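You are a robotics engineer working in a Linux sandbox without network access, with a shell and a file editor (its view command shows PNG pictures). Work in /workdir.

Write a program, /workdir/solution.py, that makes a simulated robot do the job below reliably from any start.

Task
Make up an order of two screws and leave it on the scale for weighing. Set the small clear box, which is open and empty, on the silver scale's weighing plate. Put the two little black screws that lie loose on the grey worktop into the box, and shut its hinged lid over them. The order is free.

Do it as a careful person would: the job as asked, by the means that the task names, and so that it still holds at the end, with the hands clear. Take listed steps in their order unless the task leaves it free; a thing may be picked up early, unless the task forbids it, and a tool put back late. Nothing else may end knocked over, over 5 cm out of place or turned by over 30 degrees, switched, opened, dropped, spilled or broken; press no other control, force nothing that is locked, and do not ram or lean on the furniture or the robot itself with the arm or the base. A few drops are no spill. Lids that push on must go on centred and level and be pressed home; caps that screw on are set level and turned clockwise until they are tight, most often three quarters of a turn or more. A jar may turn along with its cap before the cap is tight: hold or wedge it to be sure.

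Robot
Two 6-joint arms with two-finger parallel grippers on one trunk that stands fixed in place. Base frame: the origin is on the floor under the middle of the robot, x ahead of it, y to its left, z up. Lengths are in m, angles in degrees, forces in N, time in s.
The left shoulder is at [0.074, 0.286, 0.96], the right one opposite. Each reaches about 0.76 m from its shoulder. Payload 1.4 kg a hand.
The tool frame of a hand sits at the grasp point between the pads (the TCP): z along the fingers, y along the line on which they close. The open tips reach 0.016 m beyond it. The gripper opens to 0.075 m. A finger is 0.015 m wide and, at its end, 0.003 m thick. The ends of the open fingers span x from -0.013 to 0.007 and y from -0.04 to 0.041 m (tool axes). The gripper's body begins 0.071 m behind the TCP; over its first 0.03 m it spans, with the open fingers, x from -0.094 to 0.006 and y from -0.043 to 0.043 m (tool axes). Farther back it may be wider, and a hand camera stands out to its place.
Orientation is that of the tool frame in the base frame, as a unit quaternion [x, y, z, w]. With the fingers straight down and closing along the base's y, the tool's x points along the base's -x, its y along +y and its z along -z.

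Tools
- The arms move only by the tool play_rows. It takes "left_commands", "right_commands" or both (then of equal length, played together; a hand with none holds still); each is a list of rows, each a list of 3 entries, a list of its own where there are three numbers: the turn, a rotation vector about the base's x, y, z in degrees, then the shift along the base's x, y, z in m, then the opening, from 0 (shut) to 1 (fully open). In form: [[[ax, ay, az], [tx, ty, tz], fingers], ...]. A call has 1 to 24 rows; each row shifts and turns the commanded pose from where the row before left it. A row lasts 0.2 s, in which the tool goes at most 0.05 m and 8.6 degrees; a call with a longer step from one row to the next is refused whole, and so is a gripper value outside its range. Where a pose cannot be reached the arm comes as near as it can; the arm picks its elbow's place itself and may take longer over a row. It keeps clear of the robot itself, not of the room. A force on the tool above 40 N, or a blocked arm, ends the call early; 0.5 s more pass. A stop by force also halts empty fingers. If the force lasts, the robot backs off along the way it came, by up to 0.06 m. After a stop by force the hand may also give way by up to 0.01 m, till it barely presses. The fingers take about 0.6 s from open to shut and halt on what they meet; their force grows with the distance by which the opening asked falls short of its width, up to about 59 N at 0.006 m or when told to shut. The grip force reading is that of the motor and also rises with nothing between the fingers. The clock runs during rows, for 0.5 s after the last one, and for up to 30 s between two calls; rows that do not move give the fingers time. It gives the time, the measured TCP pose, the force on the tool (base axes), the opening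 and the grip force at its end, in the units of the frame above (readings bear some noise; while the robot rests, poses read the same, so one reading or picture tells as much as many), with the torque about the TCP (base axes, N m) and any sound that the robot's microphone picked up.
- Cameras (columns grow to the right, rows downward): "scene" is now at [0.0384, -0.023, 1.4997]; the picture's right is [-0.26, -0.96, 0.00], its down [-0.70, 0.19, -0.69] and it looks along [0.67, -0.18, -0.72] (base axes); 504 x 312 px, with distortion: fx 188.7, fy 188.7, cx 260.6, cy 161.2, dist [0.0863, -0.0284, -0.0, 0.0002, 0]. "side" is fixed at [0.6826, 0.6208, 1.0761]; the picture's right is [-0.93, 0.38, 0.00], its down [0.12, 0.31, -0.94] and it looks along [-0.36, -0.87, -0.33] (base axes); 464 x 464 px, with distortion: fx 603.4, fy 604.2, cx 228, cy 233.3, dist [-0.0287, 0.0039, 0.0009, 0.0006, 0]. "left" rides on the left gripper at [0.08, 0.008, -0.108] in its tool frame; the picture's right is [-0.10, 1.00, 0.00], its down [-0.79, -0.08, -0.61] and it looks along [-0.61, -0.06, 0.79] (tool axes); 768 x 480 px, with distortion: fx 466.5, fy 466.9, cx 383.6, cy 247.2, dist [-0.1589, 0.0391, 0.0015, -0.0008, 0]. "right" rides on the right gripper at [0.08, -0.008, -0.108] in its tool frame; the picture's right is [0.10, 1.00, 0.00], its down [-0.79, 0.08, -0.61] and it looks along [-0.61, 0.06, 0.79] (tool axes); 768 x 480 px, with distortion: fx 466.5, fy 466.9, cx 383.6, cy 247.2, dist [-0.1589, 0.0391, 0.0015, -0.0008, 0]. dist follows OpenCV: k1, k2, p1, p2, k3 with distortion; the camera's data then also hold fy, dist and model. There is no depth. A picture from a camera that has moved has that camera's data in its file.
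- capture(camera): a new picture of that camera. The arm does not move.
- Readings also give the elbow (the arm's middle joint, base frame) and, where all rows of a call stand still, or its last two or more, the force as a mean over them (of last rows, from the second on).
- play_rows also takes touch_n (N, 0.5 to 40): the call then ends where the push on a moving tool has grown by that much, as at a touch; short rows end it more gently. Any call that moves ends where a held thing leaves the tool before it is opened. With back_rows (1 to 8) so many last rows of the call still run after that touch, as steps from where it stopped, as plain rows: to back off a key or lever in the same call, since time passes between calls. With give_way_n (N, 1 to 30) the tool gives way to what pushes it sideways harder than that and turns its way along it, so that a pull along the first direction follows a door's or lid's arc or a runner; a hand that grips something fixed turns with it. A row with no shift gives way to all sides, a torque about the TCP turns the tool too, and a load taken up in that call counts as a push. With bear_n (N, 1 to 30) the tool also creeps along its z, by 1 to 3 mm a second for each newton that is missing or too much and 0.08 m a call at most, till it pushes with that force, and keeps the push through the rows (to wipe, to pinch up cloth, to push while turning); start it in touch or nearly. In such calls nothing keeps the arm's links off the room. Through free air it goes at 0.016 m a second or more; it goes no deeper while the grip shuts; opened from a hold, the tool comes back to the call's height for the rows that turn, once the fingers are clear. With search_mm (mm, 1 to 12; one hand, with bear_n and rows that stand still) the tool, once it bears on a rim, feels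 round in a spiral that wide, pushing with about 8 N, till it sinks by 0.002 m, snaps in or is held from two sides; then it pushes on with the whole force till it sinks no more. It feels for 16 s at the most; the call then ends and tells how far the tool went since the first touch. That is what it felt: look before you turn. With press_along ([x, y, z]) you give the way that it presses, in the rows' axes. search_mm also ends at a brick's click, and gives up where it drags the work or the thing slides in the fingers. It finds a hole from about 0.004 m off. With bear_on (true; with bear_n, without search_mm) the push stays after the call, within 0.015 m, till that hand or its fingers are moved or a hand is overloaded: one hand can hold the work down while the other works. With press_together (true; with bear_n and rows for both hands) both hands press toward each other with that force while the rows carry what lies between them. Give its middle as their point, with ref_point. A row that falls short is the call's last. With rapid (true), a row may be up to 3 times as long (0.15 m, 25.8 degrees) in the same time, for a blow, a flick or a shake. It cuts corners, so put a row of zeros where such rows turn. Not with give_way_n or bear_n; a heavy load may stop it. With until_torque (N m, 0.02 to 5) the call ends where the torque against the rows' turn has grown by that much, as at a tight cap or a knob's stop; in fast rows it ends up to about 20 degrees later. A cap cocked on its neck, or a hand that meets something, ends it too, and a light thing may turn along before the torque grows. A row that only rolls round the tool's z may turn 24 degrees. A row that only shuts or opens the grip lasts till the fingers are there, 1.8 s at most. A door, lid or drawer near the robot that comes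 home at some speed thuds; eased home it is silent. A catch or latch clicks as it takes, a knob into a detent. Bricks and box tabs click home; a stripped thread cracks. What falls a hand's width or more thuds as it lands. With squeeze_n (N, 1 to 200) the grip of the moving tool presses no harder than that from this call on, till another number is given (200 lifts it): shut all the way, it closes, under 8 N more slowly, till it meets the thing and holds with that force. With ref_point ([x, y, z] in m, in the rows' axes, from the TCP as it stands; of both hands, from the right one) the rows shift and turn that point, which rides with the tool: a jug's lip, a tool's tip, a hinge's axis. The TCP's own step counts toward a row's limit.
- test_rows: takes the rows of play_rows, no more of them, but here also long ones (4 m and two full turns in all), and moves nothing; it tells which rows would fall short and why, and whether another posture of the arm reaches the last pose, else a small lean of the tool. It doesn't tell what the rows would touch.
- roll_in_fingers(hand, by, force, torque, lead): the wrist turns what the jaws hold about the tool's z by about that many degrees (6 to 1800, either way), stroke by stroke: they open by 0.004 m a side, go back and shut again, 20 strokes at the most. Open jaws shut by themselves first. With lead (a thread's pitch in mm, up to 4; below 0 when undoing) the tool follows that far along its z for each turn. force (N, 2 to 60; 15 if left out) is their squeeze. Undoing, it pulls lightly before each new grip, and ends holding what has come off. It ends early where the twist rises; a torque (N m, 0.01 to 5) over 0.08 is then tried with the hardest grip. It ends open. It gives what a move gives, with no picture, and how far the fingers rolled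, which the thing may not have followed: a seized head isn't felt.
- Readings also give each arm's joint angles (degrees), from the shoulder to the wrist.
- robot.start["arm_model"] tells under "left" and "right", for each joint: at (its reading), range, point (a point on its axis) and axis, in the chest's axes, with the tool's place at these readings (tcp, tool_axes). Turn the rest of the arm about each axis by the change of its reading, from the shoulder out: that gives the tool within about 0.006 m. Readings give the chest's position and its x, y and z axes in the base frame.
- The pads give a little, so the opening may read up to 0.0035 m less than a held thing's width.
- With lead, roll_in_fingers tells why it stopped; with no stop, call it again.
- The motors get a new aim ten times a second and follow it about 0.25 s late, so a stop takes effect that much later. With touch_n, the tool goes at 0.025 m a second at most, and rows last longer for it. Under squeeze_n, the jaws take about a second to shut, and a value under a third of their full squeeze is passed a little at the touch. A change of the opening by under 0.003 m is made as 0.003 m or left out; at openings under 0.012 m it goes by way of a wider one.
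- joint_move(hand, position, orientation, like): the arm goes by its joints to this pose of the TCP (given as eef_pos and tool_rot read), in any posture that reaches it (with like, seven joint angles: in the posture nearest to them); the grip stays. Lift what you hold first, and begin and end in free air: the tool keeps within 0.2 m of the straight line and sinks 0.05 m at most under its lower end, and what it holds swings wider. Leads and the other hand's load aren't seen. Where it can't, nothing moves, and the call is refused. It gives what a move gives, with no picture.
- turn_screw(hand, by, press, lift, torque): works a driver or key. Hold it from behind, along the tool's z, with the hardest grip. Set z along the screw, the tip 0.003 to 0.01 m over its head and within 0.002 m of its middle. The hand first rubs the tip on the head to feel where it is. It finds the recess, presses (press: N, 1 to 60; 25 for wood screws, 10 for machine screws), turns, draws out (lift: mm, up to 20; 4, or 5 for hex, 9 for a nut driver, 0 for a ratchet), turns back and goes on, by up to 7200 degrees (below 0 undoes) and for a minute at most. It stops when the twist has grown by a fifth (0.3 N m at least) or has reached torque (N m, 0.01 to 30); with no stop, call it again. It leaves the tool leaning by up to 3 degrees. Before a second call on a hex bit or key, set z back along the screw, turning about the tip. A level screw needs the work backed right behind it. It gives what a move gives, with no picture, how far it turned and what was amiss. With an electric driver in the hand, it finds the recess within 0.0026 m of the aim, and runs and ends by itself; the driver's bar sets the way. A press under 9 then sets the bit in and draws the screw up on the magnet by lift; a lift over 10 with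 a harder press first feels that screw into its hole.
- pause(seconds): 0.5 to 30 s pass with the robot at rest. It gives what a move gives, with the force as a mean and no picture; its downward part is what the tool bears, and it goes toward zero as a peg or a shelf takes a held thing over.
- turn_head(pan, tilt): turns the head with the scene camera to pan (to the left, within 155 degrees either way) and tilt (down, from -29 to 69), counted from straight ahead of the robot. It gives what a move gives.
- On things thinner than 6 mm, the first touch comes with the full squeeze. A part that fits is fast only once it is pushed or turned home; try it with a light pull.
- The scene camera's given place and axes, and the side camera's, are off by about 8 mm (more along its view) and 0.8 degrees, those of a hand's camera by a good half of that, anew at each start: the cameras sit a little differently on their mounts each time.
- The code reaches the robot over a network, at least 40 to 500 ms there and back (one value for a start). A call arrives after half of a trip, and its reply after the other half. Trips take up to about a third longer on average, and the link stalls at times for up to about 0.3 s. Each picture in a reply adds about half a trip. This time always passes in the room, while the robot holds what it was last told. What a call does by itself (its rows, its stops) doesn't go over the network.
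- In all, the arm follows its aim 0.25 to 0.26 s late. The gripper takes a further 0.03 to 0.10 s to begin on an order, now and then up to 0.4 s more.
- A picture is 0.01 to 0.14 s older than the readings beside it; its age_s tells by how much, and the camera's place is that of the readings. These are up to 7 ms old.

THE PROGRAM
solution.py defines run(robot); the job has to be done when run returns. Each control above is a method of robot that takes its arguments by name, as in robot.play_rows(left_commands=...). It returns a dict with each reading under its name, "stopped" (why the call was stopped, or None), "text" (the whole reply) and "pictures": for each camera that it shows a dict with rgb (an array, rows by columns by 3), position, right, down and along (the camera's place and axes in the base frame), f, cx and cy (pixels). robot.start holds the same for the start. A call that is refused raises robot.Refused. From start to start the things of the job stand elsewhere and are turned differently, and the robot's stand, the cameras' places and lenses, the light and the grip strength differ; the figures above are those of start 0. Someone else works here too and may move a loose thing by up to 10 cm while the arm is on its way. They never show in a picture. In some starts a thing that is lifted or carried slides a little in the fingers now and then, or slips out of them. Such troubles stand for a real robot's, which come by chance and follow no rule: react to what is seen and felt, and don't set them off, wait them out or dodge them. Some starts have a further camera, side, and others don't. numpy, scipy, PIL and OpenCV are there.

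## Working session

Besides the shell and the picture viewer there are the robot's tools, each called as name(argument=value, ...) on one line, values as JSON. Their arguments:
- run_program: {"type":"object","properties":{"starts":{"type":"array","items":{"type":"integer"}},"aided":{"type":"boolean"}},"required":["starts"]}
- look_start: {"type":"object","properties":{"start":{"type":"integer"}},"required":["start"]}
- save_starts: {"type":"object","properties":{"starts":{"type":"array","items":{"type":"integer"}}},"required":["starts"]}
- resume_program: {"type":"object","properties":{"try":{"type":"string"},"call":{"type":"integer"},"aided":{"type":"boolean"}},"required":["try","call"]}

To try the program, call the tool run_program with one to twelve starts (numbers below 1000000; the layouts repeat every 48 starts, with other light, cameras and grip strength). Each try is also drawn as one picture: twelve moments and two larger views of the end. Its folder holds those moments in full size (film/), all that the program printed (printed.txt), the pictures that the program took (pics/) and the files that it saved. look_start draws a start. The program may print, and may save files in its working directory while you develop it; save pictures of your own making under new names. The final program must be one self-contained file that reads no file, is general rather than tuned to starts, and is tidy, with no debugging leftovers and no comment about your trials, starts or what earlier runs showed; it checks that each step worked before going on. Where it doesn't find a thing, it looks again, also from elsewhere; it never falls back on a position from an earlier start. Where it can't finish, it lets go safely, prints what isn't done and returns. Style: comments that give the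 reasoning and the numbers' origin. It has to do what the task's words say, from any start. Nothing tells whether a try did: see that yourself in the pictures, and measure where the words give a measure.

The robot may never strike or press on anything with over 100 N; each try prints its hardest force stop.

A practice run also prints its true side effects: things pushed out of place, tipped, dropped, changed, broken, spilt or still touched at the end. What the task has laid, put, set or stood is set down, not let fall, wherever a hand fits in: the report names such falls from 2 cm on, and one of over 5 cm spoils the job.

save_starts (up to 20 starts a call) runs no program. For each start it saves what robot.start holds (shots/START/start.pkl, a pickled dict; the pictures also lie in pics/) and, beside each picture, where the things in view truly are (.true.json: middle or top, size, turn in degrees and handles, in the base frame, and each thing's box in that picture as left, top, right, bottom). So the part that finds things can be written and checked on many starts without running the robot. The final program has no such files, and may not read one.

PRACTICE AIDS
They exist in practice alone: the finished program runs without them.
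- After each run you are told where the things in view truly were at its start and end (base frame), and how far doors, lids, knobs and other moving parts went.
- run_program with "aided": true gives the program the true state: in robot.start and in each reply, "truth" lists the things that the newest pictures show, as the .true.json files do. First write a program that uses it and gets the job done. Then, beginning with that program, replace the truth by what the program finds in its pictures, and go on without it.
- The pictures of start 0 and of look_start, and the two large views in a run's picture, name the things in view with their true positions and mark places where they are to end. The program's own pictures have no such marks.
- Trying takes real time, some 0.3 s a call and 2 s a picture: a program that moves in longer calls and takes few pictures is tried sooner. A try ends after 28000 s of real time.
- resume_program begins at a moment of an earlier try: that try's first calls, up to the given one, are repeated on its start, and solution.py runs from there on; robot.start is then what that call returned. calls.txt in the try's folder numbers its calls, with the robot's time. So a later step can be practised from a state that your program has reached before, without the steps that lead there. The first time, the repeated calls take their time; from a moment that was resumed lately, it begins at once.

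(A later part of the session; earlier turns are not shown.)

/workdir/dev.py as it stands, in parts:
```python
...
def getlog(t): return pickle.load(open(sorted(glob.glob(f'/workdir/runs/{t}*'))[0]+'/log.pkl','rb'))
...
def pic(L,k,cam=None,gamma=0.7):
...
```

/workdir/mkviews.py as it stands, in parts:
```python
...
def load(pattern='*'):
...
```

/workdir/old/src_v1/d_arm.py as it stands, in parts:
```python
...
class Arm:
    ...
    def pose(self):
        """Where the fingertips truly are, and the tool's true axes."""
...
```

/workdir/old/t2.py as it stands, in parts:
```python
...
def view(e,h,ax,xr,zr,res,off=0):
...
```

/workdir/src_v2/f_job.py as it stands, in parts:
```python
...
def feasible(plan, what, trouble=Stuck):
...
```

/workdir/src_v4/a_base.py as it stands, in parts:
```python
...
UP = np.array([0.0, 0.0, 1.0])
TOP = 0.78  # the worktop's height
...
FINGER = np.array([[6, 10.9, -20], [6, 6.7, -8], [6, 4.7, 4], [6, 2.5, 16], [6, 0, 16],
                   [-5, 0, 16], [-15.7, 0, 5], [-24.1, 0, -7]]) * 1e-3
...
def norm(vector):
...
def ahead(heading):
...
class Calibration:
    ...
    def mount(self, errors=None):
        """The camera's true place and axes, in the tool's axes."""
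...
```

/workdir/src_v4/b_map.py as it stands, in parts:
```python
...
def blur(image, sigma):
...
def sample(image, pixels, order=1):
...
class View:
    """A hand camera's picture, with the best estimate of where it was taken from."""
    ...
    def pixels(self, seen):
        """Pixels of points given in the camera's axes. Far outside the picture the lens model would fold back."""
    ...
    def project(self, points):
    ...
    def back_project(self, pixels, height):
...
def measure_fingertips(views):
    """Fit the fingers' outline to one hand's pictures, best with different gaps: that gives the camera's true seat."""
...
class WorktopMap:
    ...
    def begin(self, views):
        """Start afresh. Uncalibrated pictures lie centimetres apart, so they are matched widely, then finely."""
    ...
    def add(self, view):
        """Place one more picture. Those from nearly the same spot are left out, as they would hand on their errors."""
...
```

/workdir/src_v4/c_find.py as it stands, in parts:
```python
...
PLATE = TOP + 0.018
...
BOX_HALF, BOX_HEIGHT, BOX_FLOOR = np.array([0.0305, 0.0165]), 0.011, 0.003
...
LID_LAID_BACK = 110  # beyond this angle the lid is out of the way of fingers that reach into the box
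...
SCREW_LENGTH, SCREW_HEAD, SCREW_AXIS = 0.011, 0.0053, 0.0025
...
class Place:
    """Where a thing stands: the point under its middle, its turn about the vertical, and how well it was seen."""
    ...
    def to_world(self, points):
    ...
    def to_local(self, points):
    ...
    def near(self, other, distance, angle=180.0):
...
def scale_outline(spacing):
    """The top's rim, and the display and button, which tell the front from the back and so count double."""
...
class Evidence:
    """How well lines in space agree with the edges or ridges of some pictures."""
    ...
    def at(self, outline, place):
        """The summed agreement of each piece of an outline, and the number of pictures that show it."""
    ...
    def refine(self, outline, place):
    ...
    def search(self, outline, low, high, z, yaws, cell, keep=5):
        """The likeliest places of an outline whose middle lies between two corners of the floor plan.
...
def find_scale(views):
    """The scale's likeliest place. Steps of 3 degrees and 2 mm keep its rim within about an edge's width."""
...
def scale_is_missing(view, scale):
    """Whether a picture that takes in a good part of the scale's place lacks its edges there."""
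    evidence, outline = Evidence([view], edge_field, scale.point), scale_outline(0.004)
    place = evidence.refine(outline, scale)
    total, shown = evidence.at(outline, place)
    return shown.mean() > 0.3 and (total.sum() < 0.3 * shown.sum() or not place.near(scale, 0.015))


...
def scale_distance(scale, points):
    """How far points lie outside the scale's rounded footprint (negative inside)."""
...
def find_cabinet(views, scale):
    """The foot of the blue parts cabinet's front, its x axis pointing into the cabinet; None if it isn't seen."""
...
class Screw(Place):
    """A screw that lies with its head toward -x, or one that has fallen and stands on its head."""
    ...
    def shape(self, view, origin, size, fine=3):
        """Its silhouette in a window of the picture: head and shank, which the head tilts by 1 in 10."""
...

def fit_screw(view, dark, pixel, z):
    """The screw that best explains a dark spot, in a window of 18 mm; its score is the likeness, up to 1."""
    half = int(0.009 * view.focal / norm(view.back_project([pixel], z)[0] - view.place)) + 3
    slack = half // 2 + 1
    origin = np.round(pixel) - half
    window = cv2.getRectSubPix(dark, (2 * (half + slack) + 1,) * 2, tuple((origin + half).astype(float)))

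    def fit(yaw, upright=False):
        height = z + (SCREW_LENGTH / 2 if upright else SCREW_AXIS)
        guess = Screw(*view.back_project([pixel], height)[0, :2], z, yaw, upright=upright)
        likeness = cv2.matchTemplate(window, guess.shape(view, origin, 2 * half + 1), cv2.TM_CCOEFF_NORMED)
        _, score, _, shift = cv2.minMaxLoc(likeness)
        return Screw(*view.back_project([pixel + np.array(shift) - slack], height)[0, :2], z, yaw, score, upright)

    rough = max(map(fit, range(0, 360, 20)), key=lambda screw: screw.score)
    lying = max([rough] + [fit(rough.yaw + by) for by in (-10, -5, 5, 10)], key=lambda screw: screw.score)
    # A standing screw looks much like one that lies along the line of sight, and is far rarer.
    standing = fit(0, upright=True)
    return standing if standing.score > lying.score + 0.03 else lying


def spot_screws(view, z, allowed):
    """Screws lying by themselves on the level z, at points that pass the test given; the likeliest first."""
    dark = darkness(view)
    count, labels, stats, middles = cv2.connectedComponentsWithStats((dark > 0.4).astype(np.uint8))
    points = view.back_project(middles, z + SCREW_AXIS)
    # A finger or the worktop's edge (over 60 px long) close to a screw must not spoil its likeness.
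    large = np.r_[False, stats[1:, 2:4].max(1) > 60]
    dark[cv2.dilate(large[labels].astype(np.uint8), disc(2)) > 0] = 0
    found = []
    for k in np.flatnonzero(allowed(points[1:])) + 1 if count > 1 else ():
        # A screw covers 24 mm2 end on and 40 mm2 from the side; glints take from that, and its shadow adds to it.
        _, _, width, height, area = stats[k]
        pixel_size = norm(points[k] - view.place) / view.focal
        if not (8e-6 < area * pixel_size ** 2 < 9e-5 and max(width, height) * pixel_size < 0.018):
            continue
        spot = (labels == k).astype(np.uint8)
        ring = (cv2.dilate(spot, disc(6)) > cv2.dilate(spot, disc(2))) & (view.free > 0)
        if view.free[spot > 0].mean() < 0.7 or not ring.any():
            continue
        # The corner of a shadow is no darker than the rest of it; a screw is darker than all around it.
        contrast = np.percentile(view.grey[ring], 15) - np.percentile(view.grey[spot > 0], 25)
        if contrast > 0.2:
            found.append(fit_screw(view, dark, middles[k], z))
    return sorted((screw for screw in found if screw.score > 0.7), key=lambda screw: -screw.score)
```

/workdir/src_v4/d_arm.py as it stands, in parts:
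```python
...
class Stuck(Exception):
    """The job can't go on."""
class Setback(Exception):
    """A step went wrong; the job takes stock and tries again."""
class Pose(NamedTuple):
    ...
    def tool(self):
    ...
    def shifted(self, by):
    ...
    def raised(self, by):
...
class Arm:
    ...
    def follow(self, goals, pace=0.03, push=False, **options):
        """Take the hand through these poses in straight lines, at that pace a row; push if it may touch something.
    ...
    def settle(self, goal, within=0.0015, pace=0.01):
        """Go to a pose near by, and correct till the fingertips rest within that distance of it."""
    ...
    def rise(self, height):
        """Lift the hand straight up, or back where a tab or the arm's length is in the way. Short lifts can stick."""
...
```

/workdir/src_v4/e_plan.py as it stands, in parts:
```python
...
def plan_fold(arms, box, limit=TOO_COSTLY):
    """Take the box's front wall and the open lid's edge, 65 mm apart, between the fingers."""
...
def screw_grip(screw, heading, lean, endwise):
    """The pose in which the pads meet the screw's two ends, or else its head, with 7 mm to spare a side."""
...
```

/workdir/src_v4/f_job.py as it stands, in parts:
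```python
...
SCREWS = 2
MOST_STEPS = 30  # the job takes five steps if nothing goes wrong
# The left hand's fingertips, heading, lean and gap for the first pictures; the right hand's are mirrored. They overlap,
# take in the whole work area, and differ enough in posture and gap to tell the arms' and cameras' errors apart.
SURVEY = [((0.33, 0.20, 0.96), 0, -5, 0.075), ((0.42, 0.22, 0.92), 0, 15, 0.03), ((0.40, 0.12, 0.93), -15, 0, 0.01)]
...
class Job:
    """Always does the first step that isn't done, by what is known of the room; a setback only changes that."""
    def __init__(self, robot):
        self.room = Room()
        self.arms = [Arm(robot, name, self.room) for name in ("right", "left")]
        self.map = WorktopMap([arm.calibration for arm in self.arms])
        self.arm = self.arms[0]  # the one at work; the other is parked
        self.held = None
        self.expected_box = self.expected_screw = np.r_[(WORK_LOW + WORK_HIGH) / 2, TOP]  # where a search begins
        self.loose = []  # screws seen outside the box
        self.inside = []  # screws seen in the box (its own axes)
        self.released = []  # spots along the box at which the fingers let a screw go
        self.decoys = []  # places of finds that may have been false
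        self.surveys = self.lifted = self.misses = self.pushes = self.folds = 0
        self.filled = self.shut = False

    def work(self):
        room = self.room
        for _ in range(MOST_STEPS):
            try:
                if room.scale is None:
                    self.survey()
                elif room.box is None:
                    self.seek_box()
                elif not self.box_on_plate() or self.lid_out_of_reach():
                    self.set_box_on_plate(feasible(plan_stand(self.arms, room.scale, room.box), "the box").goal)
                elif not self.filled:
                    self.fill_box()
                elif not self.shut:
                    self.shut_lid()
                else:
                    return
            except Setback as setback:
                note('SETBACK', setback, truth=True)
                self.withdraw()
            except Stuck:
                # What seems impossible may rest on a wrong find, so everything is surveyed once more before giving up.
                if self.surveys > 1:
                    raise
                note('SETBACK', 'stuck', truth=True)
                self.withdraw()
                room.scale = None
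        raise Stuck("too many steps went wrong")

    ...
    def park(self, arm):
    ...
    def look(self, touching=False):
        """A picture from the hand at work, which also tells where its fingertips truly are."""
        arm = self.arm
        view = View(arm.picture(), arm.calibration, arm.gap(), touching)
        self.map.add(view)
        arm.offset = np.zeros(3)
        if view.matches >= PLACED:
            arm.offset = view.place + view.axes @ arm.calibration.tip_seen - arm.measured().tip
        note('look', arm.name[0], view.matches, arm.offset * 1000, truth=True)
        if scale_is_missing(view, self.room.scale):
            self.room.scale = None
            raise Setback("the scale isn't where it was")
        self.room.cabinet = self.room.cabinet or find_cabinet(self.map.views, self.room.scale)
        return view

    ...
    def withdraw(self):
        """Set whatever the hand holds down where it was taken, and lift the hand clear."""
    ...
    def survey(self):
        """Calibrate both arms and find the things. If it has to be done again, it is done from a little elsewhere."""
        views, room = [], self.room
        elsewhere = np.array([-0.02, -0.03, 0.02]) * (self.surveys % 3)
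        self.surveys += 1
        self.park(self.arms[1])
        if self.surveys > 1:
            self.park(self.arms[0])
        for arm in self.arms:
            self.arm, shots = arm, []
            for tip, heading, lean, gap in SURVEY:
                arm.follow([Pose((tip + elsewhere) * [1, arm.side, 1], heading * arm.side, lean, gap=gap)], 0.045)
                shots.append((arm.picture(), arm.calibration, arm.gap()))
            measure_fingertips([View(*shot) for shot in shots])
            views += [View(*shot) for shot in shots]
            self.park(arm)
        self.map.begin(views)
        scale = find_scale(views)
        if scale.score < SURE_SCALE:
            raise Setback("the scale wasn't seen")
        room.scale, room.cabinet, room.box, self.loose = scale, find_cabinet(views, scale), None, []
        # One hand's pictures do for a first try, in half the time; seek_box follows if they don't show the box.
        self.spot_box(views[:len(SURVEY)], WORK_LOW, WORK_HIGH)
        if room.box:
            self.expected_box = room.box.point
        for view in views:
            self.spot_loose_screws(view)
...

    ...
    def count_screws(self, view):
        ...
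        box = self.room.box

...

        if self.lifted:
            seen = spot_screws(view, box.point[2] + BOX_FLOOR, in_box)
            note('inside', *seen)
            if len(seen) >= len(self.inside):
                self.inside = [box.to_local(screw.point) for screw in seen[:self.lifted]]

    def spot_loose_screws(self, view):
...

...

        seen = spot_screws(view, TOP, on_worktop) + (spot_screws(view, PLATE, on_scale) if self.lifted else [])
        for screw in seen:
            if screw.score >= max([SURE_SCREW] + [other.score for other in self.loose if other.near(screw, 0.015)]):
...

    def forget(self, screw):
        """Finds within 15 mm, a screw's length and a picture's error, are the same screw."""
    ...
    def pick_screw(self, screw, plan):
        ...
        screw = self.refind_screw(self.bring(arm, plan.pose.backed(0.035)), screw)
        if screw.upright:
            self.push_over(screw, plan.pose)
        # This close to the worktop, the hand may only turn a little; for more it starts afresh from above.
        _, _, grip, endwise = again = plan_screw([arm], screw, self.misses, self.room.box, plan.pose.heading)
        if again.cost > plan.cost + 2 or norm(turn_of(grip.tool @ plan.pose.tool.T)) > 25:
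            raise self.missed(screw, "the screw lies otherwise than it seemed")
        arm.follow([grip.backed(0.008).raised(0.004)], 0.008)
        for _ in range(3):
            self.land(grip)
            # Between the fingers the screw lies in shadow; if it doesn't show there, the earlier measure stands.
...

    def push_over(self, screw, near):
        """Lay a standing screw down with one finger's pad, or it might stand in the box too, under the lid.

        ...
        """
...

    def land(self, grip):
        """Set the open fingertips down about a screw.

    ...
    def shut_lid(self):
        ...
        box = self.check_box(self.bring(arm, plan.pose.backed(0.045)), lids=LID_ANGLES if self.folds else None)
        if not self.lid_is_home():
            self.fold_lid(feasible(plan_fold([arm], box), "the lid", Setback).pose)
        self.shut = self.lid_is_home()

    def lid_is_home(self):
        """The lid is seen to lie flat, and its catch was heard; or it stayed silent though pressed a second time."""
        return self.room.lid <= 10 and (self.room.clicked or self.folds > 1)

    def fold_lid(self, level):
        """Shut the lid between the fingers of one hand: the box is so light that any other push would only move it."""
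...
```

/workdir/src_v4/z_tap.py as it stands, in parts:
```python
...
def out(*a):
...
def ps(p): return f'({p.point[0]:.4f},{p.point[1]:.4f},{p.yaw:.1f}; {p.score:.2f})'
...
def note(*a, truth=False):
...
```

```bash
cd /workdir && cat > rebuild.py <<'E'
# rebuild the views of a final-build try from its pictures alone
from dev import *
import json
from PIL import Image
def load_pic(p):
    d=json.load(open(p[:-4]+'.json')); d['rgb']=np.array(Image.open(p).convert('RGB')); return d
def guess_gap(pic,cal):
    v=View(pic,cal,0.02); place,axes=cal.mount()
    sm=blur(v.grey,1.0); best=[]
    share=np.linspace(0.12,0.88,5)[:,None,None]
    pts=(FINGER[:-1]+share*np.diff(FINGER,axis=0)).reshape(-1,3)
    gx,gy=cv2.Sobel(sm,-1,1,0)/8,cv2.Sobel(sm,-1,0,1)/8
    along=np.tile(np.diff(FINGER,axis=0),(5,1))*0.01
    for g in np.arange(0.001,0.0756,0.0005):
        t=0
        for s in(-1,1):
            o=(pts+[0,g/2,0])*[1,s,1]; seen=(o-place)@axes
            st=v.pixels(seen+(along*[s,1,s])@axes)-v.pixels(seen); ow=np.c_[-st[:,1],st[:,0]]/np.linalg.norm(st,axis=1)[:,None]
            px=v.pixels(seen); r=sample(gx,px)*ow[:,0]+sample(gy,px)*ow[:,1]
            t+=np.tanh(np.maximum(r,-.5*r)/0.06).mean()
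        best.append((t,g))
    return max(best)[1]
def rebuild(folder,start,upto=999,resurvey=()):
    class R: pass
    r=R(); r.start=start
    job=Job(r); files=[f for f in sorted(glob.glob(folder+'/pics/*.png')) if not os.path.basename(f).startswith('000')]
    arm={a.name:a for a in job.arms}; out={}
    def survey(fs):
        views=[]
        for k in (0,3):
            a=arm[fs[k][:-4].split('_')[-1]]
            shots=[(load_pic(f),a.calibration,g) for f,g in zip(fs[k:k+3],(0.075,0.03,0.01))]
            measure_fingertips([View(*s) for s in shots]); views+=[View(*s) for s in shots]
        job.map.begin(views); job.room.scale=find_scale(views); job.room.cabinet=find_cabinet(views,job.room.scale)
        print('scale',ps(job.room.scale))
        for f,v in zip(fs,views): out[os.path.basename(f)[:3]]=v
    survey(files[:6]); i=6
    while i<len(files):
        f=files[i]; n=os.path.basename(f)[:3]
        if int(n)>upto: break
        if n in resurvey: survey(files[i:i+6]); i+=6; continue
        a=arm[f[:-4].split('_')[-1]]; p=load_pic(f); v=View(p,a.calibration,guess_gap(p,a.calibration))
        v.touching=(v.place+v.axes@a.calibration.tip_seen)[2]<TOP+0.004
        job.map.add(v); out[n]=v; v.scale=job.room.scale; i+=1
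    return job,out
E
cat > t50.py <<'E'
from rebuild import *
L=getlog('060_start40701')
job,V=rebuild('runs/059_start40701',L[0][2],resurvey=('086',))
for n,v in V.items():
    if not hasattr(v,'scale'): continue
    s=v.scale; ev,o=Evidence([v],edge_field,s.point),scale_outline(0.004); pl=ev.refine(o,s); t,sh=ev.at(o,pl)
    print(n,v.matches,f'gap {v.gap:.4f} shown {sh.mean():.2f} agree {t.sum()/max(sh.sum(),1e-6):.2f} moved {norm(pl.point-s.point)*1000:.1f}',scale_is_missing(v,s),(v.place+v.axes@v.calibration.tip_seen)*1000)
for v in V.values(): v.seen=v.speckle=None
import copyreg
pickle.dump(V,open('/tmp/V40701.pkl','wb')) if False else None
E
python3 t50.py
```

```text
scale (0.6315,-0.0580,-46.4; 0.48)
scale (0.6325,-0.0565,-45.4; 0.52)
021 94 gap 0.0205 shown 0.00 agree 0.00 moved 0.0 False [ 491.85 -243.24  808.8 ]
024 74 gap 0.0210 shown 0.00 agree 0.00 moved 0.0 False [ 501.92 -256.02  797.1 ]
030 0 gap 0.0020 shown 0.49 agree 0.78 moved 3.2 False [640.92 -84.73 818.96]
036 37 gap 0.0120 shown 0.74 agree 0.77 moved 1.1 False [609.95 -96.03 839.06]
039 322 gap 0.0200 shown 0.61 agree 0.81 moved 1.0 False [594.74 -39.66 830.46]
043 206 gap 0.0200 shown 0.66 agree 0.76 moved 0.8 False [603.47 -33.79 815.94]
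049 96 gap 0.0025 shown 0.73 agree 0.59 moved 1.7 False [592.31 -53.27 823.05]
055 175 gap 0.0120 shown 0.79 agree 0.69 moved 0.6 False [577.43 -79.36 838.26]
058 165 gap 0.0240 shown 0.19 agree 0.76 moved 0.7 False [ 372.02 -141.48  815.76]
061 132 gap 0.0245 shown 0.44 agree 0.81 moved 1.6 False [ 448.7  -137.38  816.27]
065 71 gap 0.0245 shown 0.15 agree 0.77 moved 0.5 False [ 450.57 -139.79  781.89]
074 66 gap 0.0120 shown 0.54 agree 0.24 moved 1.4 True [625.68 -64.39 818.89]
103 1023 gap 0.0105 shown 0.86 agree 0.80 moved 1.0 False [ 532.97 -115.85  912.71]
105 131 gap 0.0245 shown 0.19 agree 0.94 moved 4.3 False [ 443.61 -133.73  816.75]
109 107 gap 0.0245 shown 0.10 agree 0.97 moved 2.3 False [ 445.86 -137.21  781.95]
121 165 gap 0.0245 shown 0.20 agree 0.64 moved 2.3 False [695.62 184.86 802.79]
128 101 gap 0.0250 shown 0.14 agree 0.82 moved 3.0 False [719.1  175.11 781.45]
134 48 gap 0.0115 shown 0.53 agree 0.65 moved 1.1 False [610.74 -59.63 816.98]
155 92 gap 0.0165 shown 0.76 agree 0.60 moved 1.2 False [586.53 -44.74 826.76]
157 286 gap 0.0755 shown 0.60 agree 0.65 moved 1.8 False [585.09 -62.71 822.94]
162 1016 gap 0.0135 shown 0.89 agree 0.84 moved 1.4 False [ 533.08 -104.18  894.55]
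166 1179 gap 0.0125 shown 0.92 agree 0.68 moved 1.3 False [516.65   1.7  887.61]
170 266 gap 0.0250 shown 0.50 agree 0.75 moved 0.6 False [ 530.31 -114.31  814.41]
176 482 gap 0.0205 shown 0.52 agree 0.72 moved 0.7 False [ 532.06 -113.55  816.84]
182 199 gap 0.0205 shown 0.43 agree 0.68 moved 0.3 False [ 537.66 -110.66  783.92]
189 200 gap 0.0200 shown 0.46 agree 0.70 moved 0.3 False [ 539.17 -111.61  784.86]
196 187 gap 0.0205 shown 0.42 agree 0.71 moved 0.9 False [ 538.92 -112.28  781.8 ]
203 53 gap 0.0245 shown 0.57 agree 0.63 moved 0.4 False [465.96  70.76 814.62]
208 96 gap 0.0755 shown 0.73 agree 0.68 moved 1.4 False [580.36 -65.02 817.94]
210 698 gap 0.0130 shown 0.13 agree 0.89 moved 2.5 False [411.53 109.02 902.7 ]
214 289 gap 0.0245 shown 0.54 agree 0.72 moved 0.7 False [ 537.67 -122.15  809.49]
220 221 gap 0.0205 shown 0.40 agree 0.74 moved 1.5 False [ 544.39 -109.41  782.26]
226 206 gap 0.0045 shown 0.53 agree 0.85 moved 1.6 False [629.82 -74.19 826.69]
234 218 gap 0.0120 shown 0.73 agree 0.81 moved 0.8 False [601.48 -84.54 837.96]
239 89 gap 0.0755 shown 0.48 agree 0.72 moved 0.4 False [595.12 -63.94 830.98]
260 92 gap 0.0755 shown 0.56 agree 0.70 moved 0.6 False [576.24 -76.4  826.2 ]
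285 157 gap 0.0755 shown 0.53 agree 0.73 moved 0.1 False [574.56 -82.1  824.93]
```

```bash
cd /workdir && cat > t51.py <<'E'
from rebuild import *
L=getlog('060_start40701')
job,V=rebuild('runs/059_start40701',L[0][2],resurvey=('086',))
v=V['074']; s=v.scale
im=(255*(v.rgb[...,::-1]/255.)**0.7).astype(np.uint8).copy()
for p in v.project(s.to_world(scale_outline(0.004)[:,:3])): cv2.circle(im,tuple(np.round(p).astype(int)),1,(0,0,255),-1)
cv2.imwrite('/tmp/m1.png',im)
def both(view,z,near,r=0.02):
    res=[]
    def fs(view,dark,pixel,z):
        half = int(0.009 * view.focal / norm(view.back_project([pixel], z)[0] - view.place)) + 3
        slack = half // 2 + 1
        origin = np.round(pixel) - half
        window = cv2.getRectSubPix(dark, (2 * (half + slack) + 1,) * 2, tuple((origin + half).astype(float)))
        def fit(yaw, upright=False):
            height = z + (SCREW_LENGTH / 2 if upright else SCREW_AXIS)
            guess = Screw(*view.back_project([pixel], height)[0, :2], z, yaw, upright=upright)
            likeness = cv2.matchTemplate(window, guess.shape(view, origin, 2 * half + 1), cv2.TM_CCOEFF_NORMED)
            _, score, _, shift = cv2.minMaxLoc(likeness)
            return Screw(*view.back_project([pixel + np.array(shift) - slack], height)[0, :2], z, yaw, score, upright)
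        ly=max(map(fit,range(0,360,5)),key=lambda s:s.score); st=fit(0,True)
        d=st.point-view.place
        res.append(f'lying {ps(ly)} standing {ps(st)} elev {np.degrees(np.arctan2(-d[2],norm(d[:2]))):.0f}')
        return ly
    import dev; old=dev.fit_screw; dev.fit_screw=fs
    dev.spot_screws(view,z,lambda p:np.linalg.norm(p[:,:2]-near,axis=1)<r); dev.fit_screw=old
    return res
for n in ('157','162','166','170','176','182','189','196','208','214','220'): print(n,both(V[n],TOP,np.array([0.541,-0.108])))
for n in ('234','239','260','285'): print(n,*both(V[n],PLATE+BOX_FLOOR,np.array([0.615,-0.07]),0.04),sep='\n    ')
E
python3 t51.py
```

```text
scale (0.6315,-0.0580,-46.4; 0.48)
scale (0.6325,-0.0565,-45.4; 0.52)
157 ['lying (0.5449,-0.1108,-60.0; 0.75) standing (0.5434,-0.1084,0.0; 0.89) elev 29']
162 []
166 ['lying (0.5456,-0.1110,-55.0; 0.90) standing (0.5430,-0.1074,0.0; 0.96) elev 35']
170 ['lying (0.5454,-0.1070,30.0; 0.82) standing (0.5433,-0.1082,0.0; 0.83) elev 53']
176 ['lying (0.5455,-0.1067,30.0; 0.78) standing (0.5433,-0.1082,0.0; 0.79) elev 54']
182 ['lying (0.5459,-0.1062,35.0; 0.73) standing (0.5432,-0.1080,0.0; 0.74) elev 40']
189 ['lying (0.5461,-0.1063,35.0; 0.77) standing (0.5431,-0.1083,0.0; 0.74) elev 41']
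196 ['lying (0.5459,-0.1064,35.0; 0.71) standing (0.5428,-0.1085,0.0; 0.69) elev 40']
208 []
214 ['lying (0.5478,-0.1051,45.0; 0.85) standing (0.5460,-0.1073,0.0; 0.85) elev 38']
220 ['lying (0.5481,-0.1049,50.0; 0.75) standing (0.5455,-0.1077,0.0; 0.77) elev 33']
234
    lying (0.6158,-0.0561,25.0; 0.90) standing (0.6104,-0.0597,0.0; 0.75) elev 35
    lying (0.6356,-0.0717,25.0; 0.84) standing (0.6324,-0.0731,0.0; 0.93) elev 33
239
    lying (0.6174,-0.0577,30.0; 0.74) standing (0.6181,-0.0605,0.0; 0.30) elev 22
    lying (0.6420,-0.0797,155.0; 0.67) standing (0.6340,-0.0753,0.0; 0.92) elev 20
260
    lying (0.6110,-0.0744,45.0; 0.87) standing (0.6120,-0.0780,0.0; 0.38) elev 20
285
    lying (0.6030,-0.0846,25.0; 0.83) standing (0.6047,-0.0888,0.0; 0.52) elev 20
```

View /tmp/m1.png

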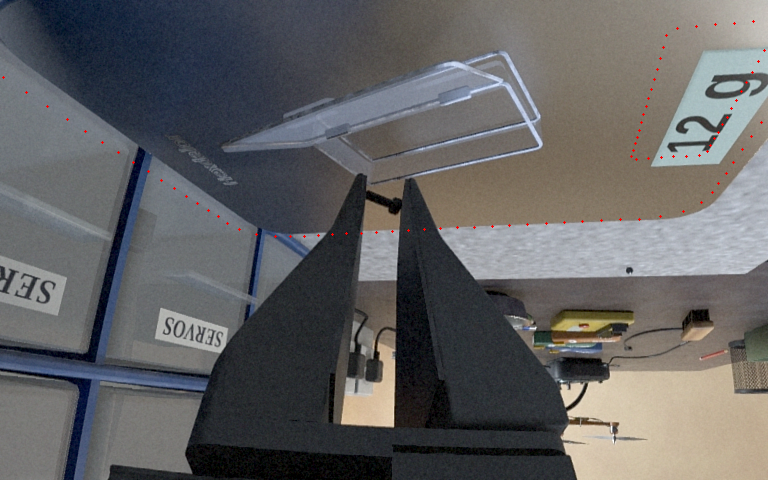

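```bash
cd /workdir && grep -h "^#[0-9]* box" runs/0[45]*/notes.txt | awk '{print $NF}' | sort | uniq -c; echo; for f in runs/04[5-9]*/notes.txt runs/05*/notes.txt runs/06*/notes.txt; do echo "$(basename $(dirname $f)) clicks=$(grep -c -i click $f) folds=$(grep -c ' fold <' $f) last=$(grep '^#[0-9]* box' $f | tail -1 | awk '{print $NF}')"; done | awk '{print $2,$3,$4}' | sort | uniq -c; grep -l "scale isn't" runs/*/notes.txt; grep -n "FINGER =" -B3 -A4 src/a_base.py; grep -n "^TIP" -B2 src/a_base.py; cat t48.py | head -40
```

```text
     48 0
    550 150.0

      1 clicks=0 folds=0 last=
      8 clicks=0 folds=0 last=150.0
     26 clicks=1 folds=1 last=0
      1 clicks=1 folds=2 last=0
runs/027_start66/notes.txt
32-# camera sees it, so every pose is given by this point rather than by the TCP.
33-TIP = np.array([0.006, 0.0, 0.016])
34-# A finger's outline as its camera sees it (tool axes, y counted from the pad's face).
35:FINGER = np.array([[6, 10.9, -20], [6, 6.7, -8], [6, 4.7, 4], [6, 2.5, 16], [6, 0, 16],
36-                   [-5, 0, 16], [-15.7, 0, 5], [-24.1, 0, -7]]) * 1e-3
37-
38-
39-def turn(vector):
31-# The fingers' corner on the camera's side (tool axes). It is the lowest point of a hand that leans forward, and the
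32-# camera sees it, so every pose is given by this point rather than by the TCP.
33:TIP = np.array([0.006, 0.0, 0.016])
import sys
src=sys.argv[1]
exec(open('/workdir/dev.py').read().replace("/workdir/src/[a-y]",f"/workdir/{src}/[a-y]"))
L=getlog('058'); start=getlog('054_start889890')[0][2]
tap=Tap(None,L,len(L)-1); tap.play_rows(); tap.joint_move(); r=tap.joint_move(); tap.start=start
job=Job(tap)
for a in job.arms: a.reply=r
job.lifted=1; job.released=[0.0]; job.surveys=1
f=Job.spot_loose_screws; last=[None]
def g(self,v):
    r=f(self,v); s=[fmt(x)+f' z{x.point[2]:.3f}' for x in self.loose if x.point[2]>TOP]
    if s!=last[0]: print(len(tap.log)-1,'camera height over pan',round(v.place[2]-PLATE,3),s); last[0]=s
    return r
Job.spot_loose_screws=g
try: job.work()
except (EOFError,AssertionError,Stuck) as e: print('end',len(tap.log),repr(e))
```

```bash
cd /workdir && python3 - <<'E'
import re
def sub(f,a,b):
    s=open(f).read(); assert s.count(a)==1,(f,a,s.count(a)); open(f,'w').write(s.replace(a,b))
c='src/c_find.py'; j='src/f_job.py'
sub(c,'''    """Whether a picture that takes in a good part of the scale's place lacks its edges there."""
    evidence, outline = Evidence([view], edge_field, scale.point), scale_outline(0.004)
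    place = evidence.refine(outline, scale)
    total, shown = evidence.at(outline, place)
    return shown.mean() > 0.3 and (total.sum() < 0.3 * shown.sum() or not place.near(scale, 0.015))
''','''    """Whether a picture that takes in a good part of the scale's place lacks its edges within 15 mm of there."""
    evidence, outline = Evidence([view], edge_field, scale.point), scale_outline(0.004)

    def lacking(guess):
        place = evidence.refine(outline, guess)
        total, shown = evidence.at(outline, place)
        return shown.mean() > 0.3 and (total.sum() < 0.3 * shown.sum() or not place.near(scale, 0.015))

    # A picture that shows little worktop may be placed some millimetres off, which is beyond a local fit.
    low, high, yaws = scale.point[:2] - 0.01, scale.point[:2] + 0.01, scale.yaw + np.arange(-4, 5, 2)
    return lacking(scale) and lacking(evidence.search(outline, low, high, PLATE, yaws, 0.001)[0])
''')
sub(c,'def fit_screw(view, dark, pixel, z):','def fit_screw(view, dark, pixel, z, wary):')
sub(c,'''    # A standing screw looks much like one that lies along the line of sight, and is far rarer.
    standing = fit(0, upright=True)
    return standing if standing.score > lying.score + 0.03 else lying
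''','''    # A standing screw looks much like one that lies along the line of sight. It is far rarer, so a tie (within 0.03)
    # only counts as standing if there is reason to be wary.
    standing = fit(0, upright=True)
    return standing if standing.score > lying.score + (-0.03 if wary else 0.03) else lying
''')
sub(c,'def spot_screws(view, z, allowed):','def spot_screws(view, z, allowed, wary):')
sub(c,'fit_screw(view, dark, middles[k], z))','fit_screw(view, dark, middles[k], z, wary))')

sub(j,'''        self.inside = []  # screws seen in the box (its own axes)
''','''        self.inside = []  # screws seen in the box (its own axes)
        self.standing = None  # one of them that stands on its head
''')
sub(j,'''        self.surveys = self.lifted = self.misses = self.pushes = self.folds = 0
        self.filled = self.shut = False
''','''        self.surveys = self.lifted = self.misses = self.pushes = self.pushes_inside = self.folds = 0
        self.surveyed = self.filled = self.shut = False
''')
sub(j,'''                if room.scale is None:
                    self.survey()''','''                if not self.surveyed:
                    self.survey()''')
sub(j,'''                self.withdraw()
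                room.scale = None
''','''                self.withdraw()
                self.surveyed = False
''')
sub(j,'''            self.room.scale = None
            raise Setback("the scale''','''            self.surveyed = False
            raise Setback("the scale''')
sub(j,'''        room.scale, room.cabinet, room.box, self.loose = scale, find_cabinet(views, scale), None, []
''','''        room.scale, room.cabinet, room.box = scale, find_cabinet(views, scale), None
        self.surveyed, self.loose = True, []
''')
sub(j,'''            seen = spot_screws(view, box.point[2] + BOX_FLOOR, in_box)
            note('inside', *seen)
            if len(seen) >= len(self.inside):
                self.inside = [box.to_local(screw.point) for screw in seen[:self.lifted]]
''','''            # A standing screw would be out of reach once the lid lies on it, while a needless push does no harm.
            seen = spot_screws(view, box.point[2] + BOX_FLOOR, in_box, wary=not self.pushes_inside)
            note('inside', *seen, *['UP' for s in seen if s.upright])
            if len(seen) >= len(self.inside):
                self.inside, self.standing = [box.to_local(screw.point) for screw in seen[:self.lifted]], None
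            self.standing = next((box.to_local(screw.point) for screw in seen if screw.upright), self.standing)
''')
sub(j,'''        seen = spot_screws(view, TOP, on_worktop) + (spot_screws(view, PLATE, on_scale) if self.lifted else [])
''','''        wary = any(screw.upright for screw in self.loose)
        seen = spot_screws(view, TOP, on_worktop, wary)
        if self.lifted:
            seen += spot_screws(view, PLATE, on_scale, wary)
''')
sub(j,'''        if screw.upright:
            self.push_over(screw, plan.pose)
''','''        if screw.upright:
            # It goes toward the scale, and so away from the worktop's edges, if it has 35 mm of room to fall there.
            scale, across = self.room.scale, plan.pose.tool[:, 1]
            way = np.sign(across @ (scale.point - screw.point)) * across
            cramped = screw.point[2] == TOP and scale_distance(scale, screw.point + 0.035 * way) < 0
            self.expected_screw = screw.point
            self.forget(screw)
            self.push_over(screw, plan.pose, -way if cramped else way)
''')
s=open(j).read()
a=s.index('    def push_over('); b=s.index('    def land(')
s=s[:a]+'''    def push_over(self, screw, near, way):
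        """Lay a standing screw down with the shut fingers; upright, it is 3 mm too tall for the box.

        Pushed low it only slides. So the fingertips come down at a slant from 11 mm, over the box's walls, to 7 mm,
        over a lying screw, and meet its upper end. It falls once that has gone 6 mm; they take it at least 9. Every
        fourth push is a low one, in case the screw only seems to stand.
        """
        arm, self.pushes = self.arm, self.pushes + 1
        level = screw_grip(screw, near.heading, near.lean, True)._replace(gap=0.001)
        level = level.raised(0.007 if self.pushes % 4 else 0.003)
        arm.settle(level.shifted(0.004 * UP - 0.012 * way), 0.002)
        note(arm, 'before push', level)
        arm.follow([level.shifted(0.006 * way)], 0.006, push=True)
        note(arm, 'pushed', level)
        arm.rise(screw.point[2] + 0.025)
        raise Setback("a screw stood on its head")

'''+s[b:]
open(j,'w').write(s)
sub(j,'''        if not self.lid_is_home():
            self.fold_lid(feasible(plan_fold([arm], box), "the lid", Setback).pose)
        self.shut = self.lid_is_home()

    def lid_is_home(self):
        """The lid is seen to lie flat, and its catch was heard; or it stayed silent though pressed a second time."""
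        return self.room.lid <= 10 and (self.room.clicked or self.folds > 1)
''','''        if self.standing is not None and room.lid > LID_LAID_BACK and self.pushes_inside < MOST_TRIES:
            spot, self.standing, self.pushes_inside = self.standing, None, self.pushes_inside + 1
            self.push_over(Screw(*box.to_world(spot), 0), plan.pose, -np.copysign(1, spot[0]) * box.axes[:, 0])
        if not self.lid_is_home():
            if self.folds > MOST_TRIES:
                raise Stuck("the lid doesn't latch")
            self.fold_lid(feasible(plan_fold([arm], box), "the lid", Setback).pose)
        self.shut = self.lid_is_home()

    def lid_is_home(self):
        """Its catch was heard and it is seen to be down; or, pressed again in silence, it is seen to lie quite flat."""
        return self.room.lid <= 10 if self.room.clicked else self.room.lid == 0 and self.folds > 1
''')
sub(j,'''MOST_STEPS = 30  # the job takes five steps if nothing goes wrong
''','''MOST_STEPS = 30  # the job takes five steps if nothing goes wrong
MOST_TRIES = 4  # at pushing a screw over in the box, and at pressing the lid home
''')
sub(j,'if self.folds > MOST_TRIES:','if self.folds >= MOST_TRIES:')
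E
cat > t52.py <<'E'
# replay logged tries' pictures: scale check and in-box 'standing' false alarms
from rebuild import *
import dev
L=getlog('060_start40701')
job,V=rebuild('runs/059_start40701',L[0][2],resurvey=('086',))
rng=np.random.default_rng(0); hit=tot=0
for n,v in V.items():
    if not hasattr(v,'scale'): continue
    s=v.scale
    if scale_is_missing(v,s): print('false alarm',n)
    ev,o=Evidence([v],edge_field,s.point),scale_outline(0.004)
    for k in range(2):
        w=Place(*(s.point+rng.uniform(0.03,0.1)*ahead(rng.uniform(0,360))),s.yaw+rng.uniform(-10,10))
        if ev.at(o,w)[1].mean()>0.35: tot+=1; hit+=scale_is_missing(v,w)
print('moved scale noticed',hit,tot)
for n in ('155','157','162','166','203','208','226','234','239'):
    print(n,[(ps(s),s.upright) for s in spot_screws(V[n],PLATE+BOX_FLOOR,lambda p:np.linalg.norm(p[:,:2]-[0.62,-0.065],axis=1)<0.035,True)])
for n in ('170','176','214'):
    print(n,[(ps(s),s.upright) for s in spot_screws(V[n],TOP,lambda p:np.linalg.norm(p[:,:2]-[0.543,-0.108],axis=1)<0.035,True)])
E
python3 t52.py; python3 build.py final /tmp/f.py; grep -n "" lint.py | head -5
```

```text
scale (0.6315,-0.0580,-46.4; 0.48)
scale (0.6325,-0.0565,-45.4; 0.52)
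moved scale noticed 36 42
155 [('(0.6236,-0.0670,70.0; 0.95)', False)]
157 [('(0.6236,-0.0669,65.0; 0.93)', False)]
162 [('(0.6227,-0.0661,60.0; 0.89)', False)]
166 [('(0.6231,-0.0667,65.0; 0.94)', False)]
203 []
208 [('(0.6234,-0.0659,60.0; 0.93)', False)]
226 [('(0.6234,-0.0649,65.0; 0.90)', False)]
234 [('(0.6324,-0.0731,0.0; 0.93)', True), ('(0.6158,-0.0561,25.0; 0.90)', False)]
239 [('(0.6340,-0.0753,0.0; 0.92)', True), ('(0.6174,-0.0577,30.0; 0.74)', False)]
170 [('(0.5433,-0.1082,0.0; 0.83)', True)]
176 [('(0.5433,-0.1082,0.0; 0.79)', True)]
214 [('(0.5460,-0.1073,0.0; 0.85)', True)]
1:import ast,collections,re,builtins
2:s=open('/workdir/solution.py').read(); t=ast.parse(s)
3:loads=collections.Counter(); 
4:for n in ast.walk(t):
5:    if isinstance(n,ast.Name) and isinstance(n.ctx,ast.Load): loads[n.id]+=1
```

```bash
cd /workdir && cat > exp/fresh2.py <<'E'
def main(tap):
    start=pickle.load(open('/workdir/runs/060_start40701/log.pkl','rb'))[0][2]
    tap.play_rows(right_commands=[[[0,0,0],[-0.03,-0.02,0.02],1.0]]*5)
    for h in ('right','left'): r=tap.joint_move(hand=h,position=start[h+'_eef_pos'],orientation=start[h+'_tool_rot'])
    tap.start=start
    job=Job(tap)
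    for a in job.arms: a.reply=r
    job.lifted=2; job.released=[0.0,0.012][:N_IN]; job.surveys=0
    try: job.work()
    except Stuck as e: print('stuck',e)
    for a in job.arms: job.park(a)
N_IN=2
E
python3 build.py exp/fresh2.py
```

```text
(no output)
```

resume_program(try="059_start40701", call=199)

```text
start 40701: the program ran to its end; ended at 860 s after 297 calls; force stops 0; side effects: screw box tipped; picture: runs/061_start40701/film.png
truly, at the start (base frame, m): clear screw box middle [0.534, -0.24, 0.785], turned 32.0 degrees; kitchen scale pan top [0.636, -0.057, 0.798], turned -135.0 degrees; motor screw middle [0.369, -0.122, 0.783], turned 6.0 degrees; screw box top [0.534, -0.24, 0.784], turned 32.0 degrees; motor screw middle [0.707, 0.19, 0.783], turned 55.0 degrees; screw box lid middle [0.517, -0.212, 0.8], turned to 150.0 degrees (shut 0.0, open 150.0); kitchen scale tare button middle [0.524, -0.022, 0.799], slid to -0.0 (shut 0.0, open 0.002); kitchen scale middle [0.624, -0.044, 0.789], turned -135.0 degrees
truly, at the end (base frame, m): clear screw box middle [0.598, -0.059, 0.816], turned 141.0 degrees; kitchen scale pan top [0.637, -0.056, 0.798], turned -135.0 degrees; motor screw middle [0.588, -0.053, 0.804], turned 126.0 degrees; screw box top [0.599, -0.058, 0.815], turned 141.0 degrees; motor screw middle [0.581, -0.049, 0.805], turned -34.0 degrees; screw box lid middle [0.581, -0.079, 0.8], turned to 93.3 degrees (shut 0.0, open 150.0); top right parts cabinet drawer middle [0.657, -0.283, 1.015], slid to 0.0 (shut 0.0, open 0.125); middle right parts cabinet drawer middle [0.657, -0.283, 0.917], slid to 0.0 (shut 0.0, open 0.125); motor screw middle [0.638, -0.264, 0.795], turned -115.0 degrees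; bottom right parts cabinet drawer middle [0.657, -0.283, 0.82], slid to 0.0 (shut 0.0, open 0.125); kitchen scale tare button middle [0.525, -0.021, 0.799], slid to -0.0 (shut 0.0, open 0.002); top third parts cabinet drawer middle [0.726, -0.215, 1.015], slid to 0.0 (shut 0.0, open 0.125); middle third parts cabinet drawer middle [0.726, -0.215, 0.917], slid to 0.0 (shut 0.0, open 0.125)
truly, parts that move: screw box lid turns from 0 (shut) to 150 (open) degrees: 150 at the start, 92.9 to 150 on the way, 93.3 at the end; kitchen scale tare button slides from 0 (shut) to 2 (open) mm: -0 at the start, -0 to -0 on the way, -0 at the end; top right parts cabinet drawer slides from 0 (shut) to 125 (open) mm: 0 at the start, 0 to 0 on the way, 0 at the end; middle right parts cabinet drawer slides from 0 (shut) to 125 (open) mm: 0 at the start, 0 to 0 on the way, 0 at the end; bottom right parts cabinet drawer slides from 0 (shut) to 125 (open) mm: 0 at the start, 0 to 0 on the way, 0 at the end; top third parts cabinet drawer slides from 0 (shut) to 125 (open) mm: 0 at the start, 0 to 0 on the way, 0 at the end; middle third parts cabinet drawer slides from 0 (shut) to 125 (open) mm: 0 at the start, 0 to 0 on the way, 0 at the end; bottom third parts cabinet drawer slides from 0 (shut) to 125 (open) mm: 0 at the start, 0 to 0 on the way, 0 at the end
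#44 a screw stood on its head
#51 the box isn't where it was
#91 the box isn't gripped as meant
#100 the box isn't gripped as meant
#109 the box isn't gripped as meant
#117 the box isn't gripped as meant
#125 the box isn't gripped as meant
#135 the box isn't gripped as meant
#144 the box isn't gripped as meant
#152 the box isn't gripped as meant
#160 the box isn't gripped as meant
#168 the box isn't gripped as meant
#177 the box isn't gripped as meant
#186 the box isn't gripped as meant
#194 the box isn't gripped as meant
#204 the box isn't gripped as meant
#212 the box isn't gripped as meant
#222 the box isn't gripped as meant
#232 the box isn't gripped as meant
#242 the box isn't gripped as meant
#250 the box isn't gripped as meant
#258 the box isn't gripped as meant
#266 the box isn't gripped as meant
#276 the box isn't gripped as meant
#285 the box isn't gripped as meant
#294 the box isn't gripped as meant
stuck too many steps went wrong
```

```bash
cd /workdir && cut -c1-220 runs/061_start40701/notes.txt | awk -F'[# ]' '$2<60'; python3 - <<'E'
from dev import *
L=getlog('061'); ks=[k for k,(n,_,r) in enumerate(L) if n=='capture' and 18<k<62]
ims=[pic(L,k)[:300,134:634] for k in ks]
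ims=[np.ascontiguousarray(i) for i in ims]
for im,k in zip(ims,ks): cv2.putText(im,str(k),(10,25),0,0.8,(0,255,255),2)
while len(ims)%3: ims.append(ims[0]*0)
cv2.imwrite('/tmp/m1.png',np.vstack([np.hstack(ims[i:i+3]) for i in range(0,len(ims),3)]))
E
```

```text
#18 spot_box (0.6489,-0.0478,152.2; 0.39) 
#18 spot_box (0.6488,-0.0490,146.9; 0.39) 
#18 spot_box (0.6486,-0.0486,-27.3; 0.39) 
#18 spot_box (0.6486,-0.0486,-27.3; 0.39) 
#18 spot_box (0.6466,-0.0525,149.0; 0.38) 
#18 spot_box (0.6237,-0.0675,147.2; 0.43) 
#18 spot_box (0.6240,-0.0670,149.8; 0.43) 
#18 spot_box (0.6246,-0.0651,-27.8; 0.40) 
#18 spot_box (0.5582,-0.0006,-136.8; 0.39) 
#18 spot_box (0.5574,-0.0011,43.0; 0.31) 
#18 [755, 667, 846, 751, 342, 971] scale (0.6336,-0.0564,-46.2; 0.49) cab (0.4121,-0.4342,-46.2; 72.50) box None scr (0.6197,-0.0539,25.0; 0.95) (0.6381,-0.0799,0.0; 0.91) 
#20 look l 821 [-0.2  0.2 -0.1] 
#20 spot_box (0.5844,-0.0012,44.8; 0.28) 
#20 spot_box (0.5772,0.0068,40.7; 0.27) 
#20 spot_box (0.5345,-0.0312,-132.1; 0.22) 
#20 spot_box (0.5150,-0.0807,133.7; 0.21) 
#20 spot_box (0.5149,-0.0805,-46.7; 0.20) 
#20 spot_box (0.5699,0.0087,45.8; 0.25) 
#20 spot_box (0.5029,-0.0659,133.3; 0.21) 
#20 spot_box (0.5245,-0.0191,-132.5; 0.19) 
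#20 spot_box (0.4991,-0.0615,-48.6; 0.19) 
#20 spot_box (0.5598,0.0156,36.8; 0.18) 
#24 look r 97 [-0.1 -0.7  0.2] 
#24 spot_box (0.6379,-0.0618,156.4; 0.36) 
#24 spot_box (0.6368,-0.0608,150.1; 0.31) 
#24 spot_box (0.6370,-0.0607,-29.7; 0.28) 
#24 spot_box (0.5488,-0.0300,132.0; 0.26) 
#24 spot_box (0.6240,-0.0662,-123.8; 0.18) 
#24 spot_box (0.6243,-0.0671,148.4; 0.83) 
#29 look l 71 [-0.2 -1.   2.4] 
#29 box (0.6253,-0.0674,149.3; 0.69) 150.0 
#29 inside (0.6340,-0.0754,0.0; 0.92) (0.6171,-0.0574,25.0; 0.72) UP 
#29 fold <3.9 left [616. -80. 798.] h-31 l45 b0 > 
#31 look l 69 [-1.3  0.   1.4] 
#31 box (0.6253,-0.0674,149.1; 0.69) 150.0 
#31 inside (0.6342,-0.0756,0.0; 0.91) (0.6178,-0.0580,55.0; 0.71) UP 
#36 before push [-6.2  4.7  9.2] F [-4.0, 2.5, 0.0] gap 0.0 38.2 
#37 pushed [-9.6  7.  -3.1] F [3.3, -0.1, -0.4] gap 0.0 38.7 
#44 SETBACK a screw stood on its head 
#48 fold <4.5 left [616. -80. 798.] h-31 l45 b0 > 
#51 look l 68 [-1.1  0.1  1.1] 
#51 box (0.6406,-0.0829,155.4; 0.07) 150.0 
#51 SETBACK the box isn't where it was 
#57 look r 301 [0.2 1.1 0.8] 
#57 spot_box (0.6126,-0.0846,-36.9; 0.42) 
#57 spot_box (0.6137,-0.0854,-35.6; 0.40) 
#57 spot_box (0.6273,-0.0452,-143.1; 0.32) 
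#57 spot_box (0.6392,-0.0559,128.9; 0.28) 
#57 spot_box (0.6081,-0.0826,-41.7; 0.26) 
#57 spot_box (0.5952,-0.0967,-35.2; 0.41) 
#57 spot_box (0.5695,0.0101,43.4; 0.37) 
#57 spot_box (0.5693,0.0095,-137.2; 0.36) 
#57 spot_box (0.5949,-0.0997,-29.0; 0.35) 
#57 spot_box (0.6517,0.0437,131.3; 0.31) 
```

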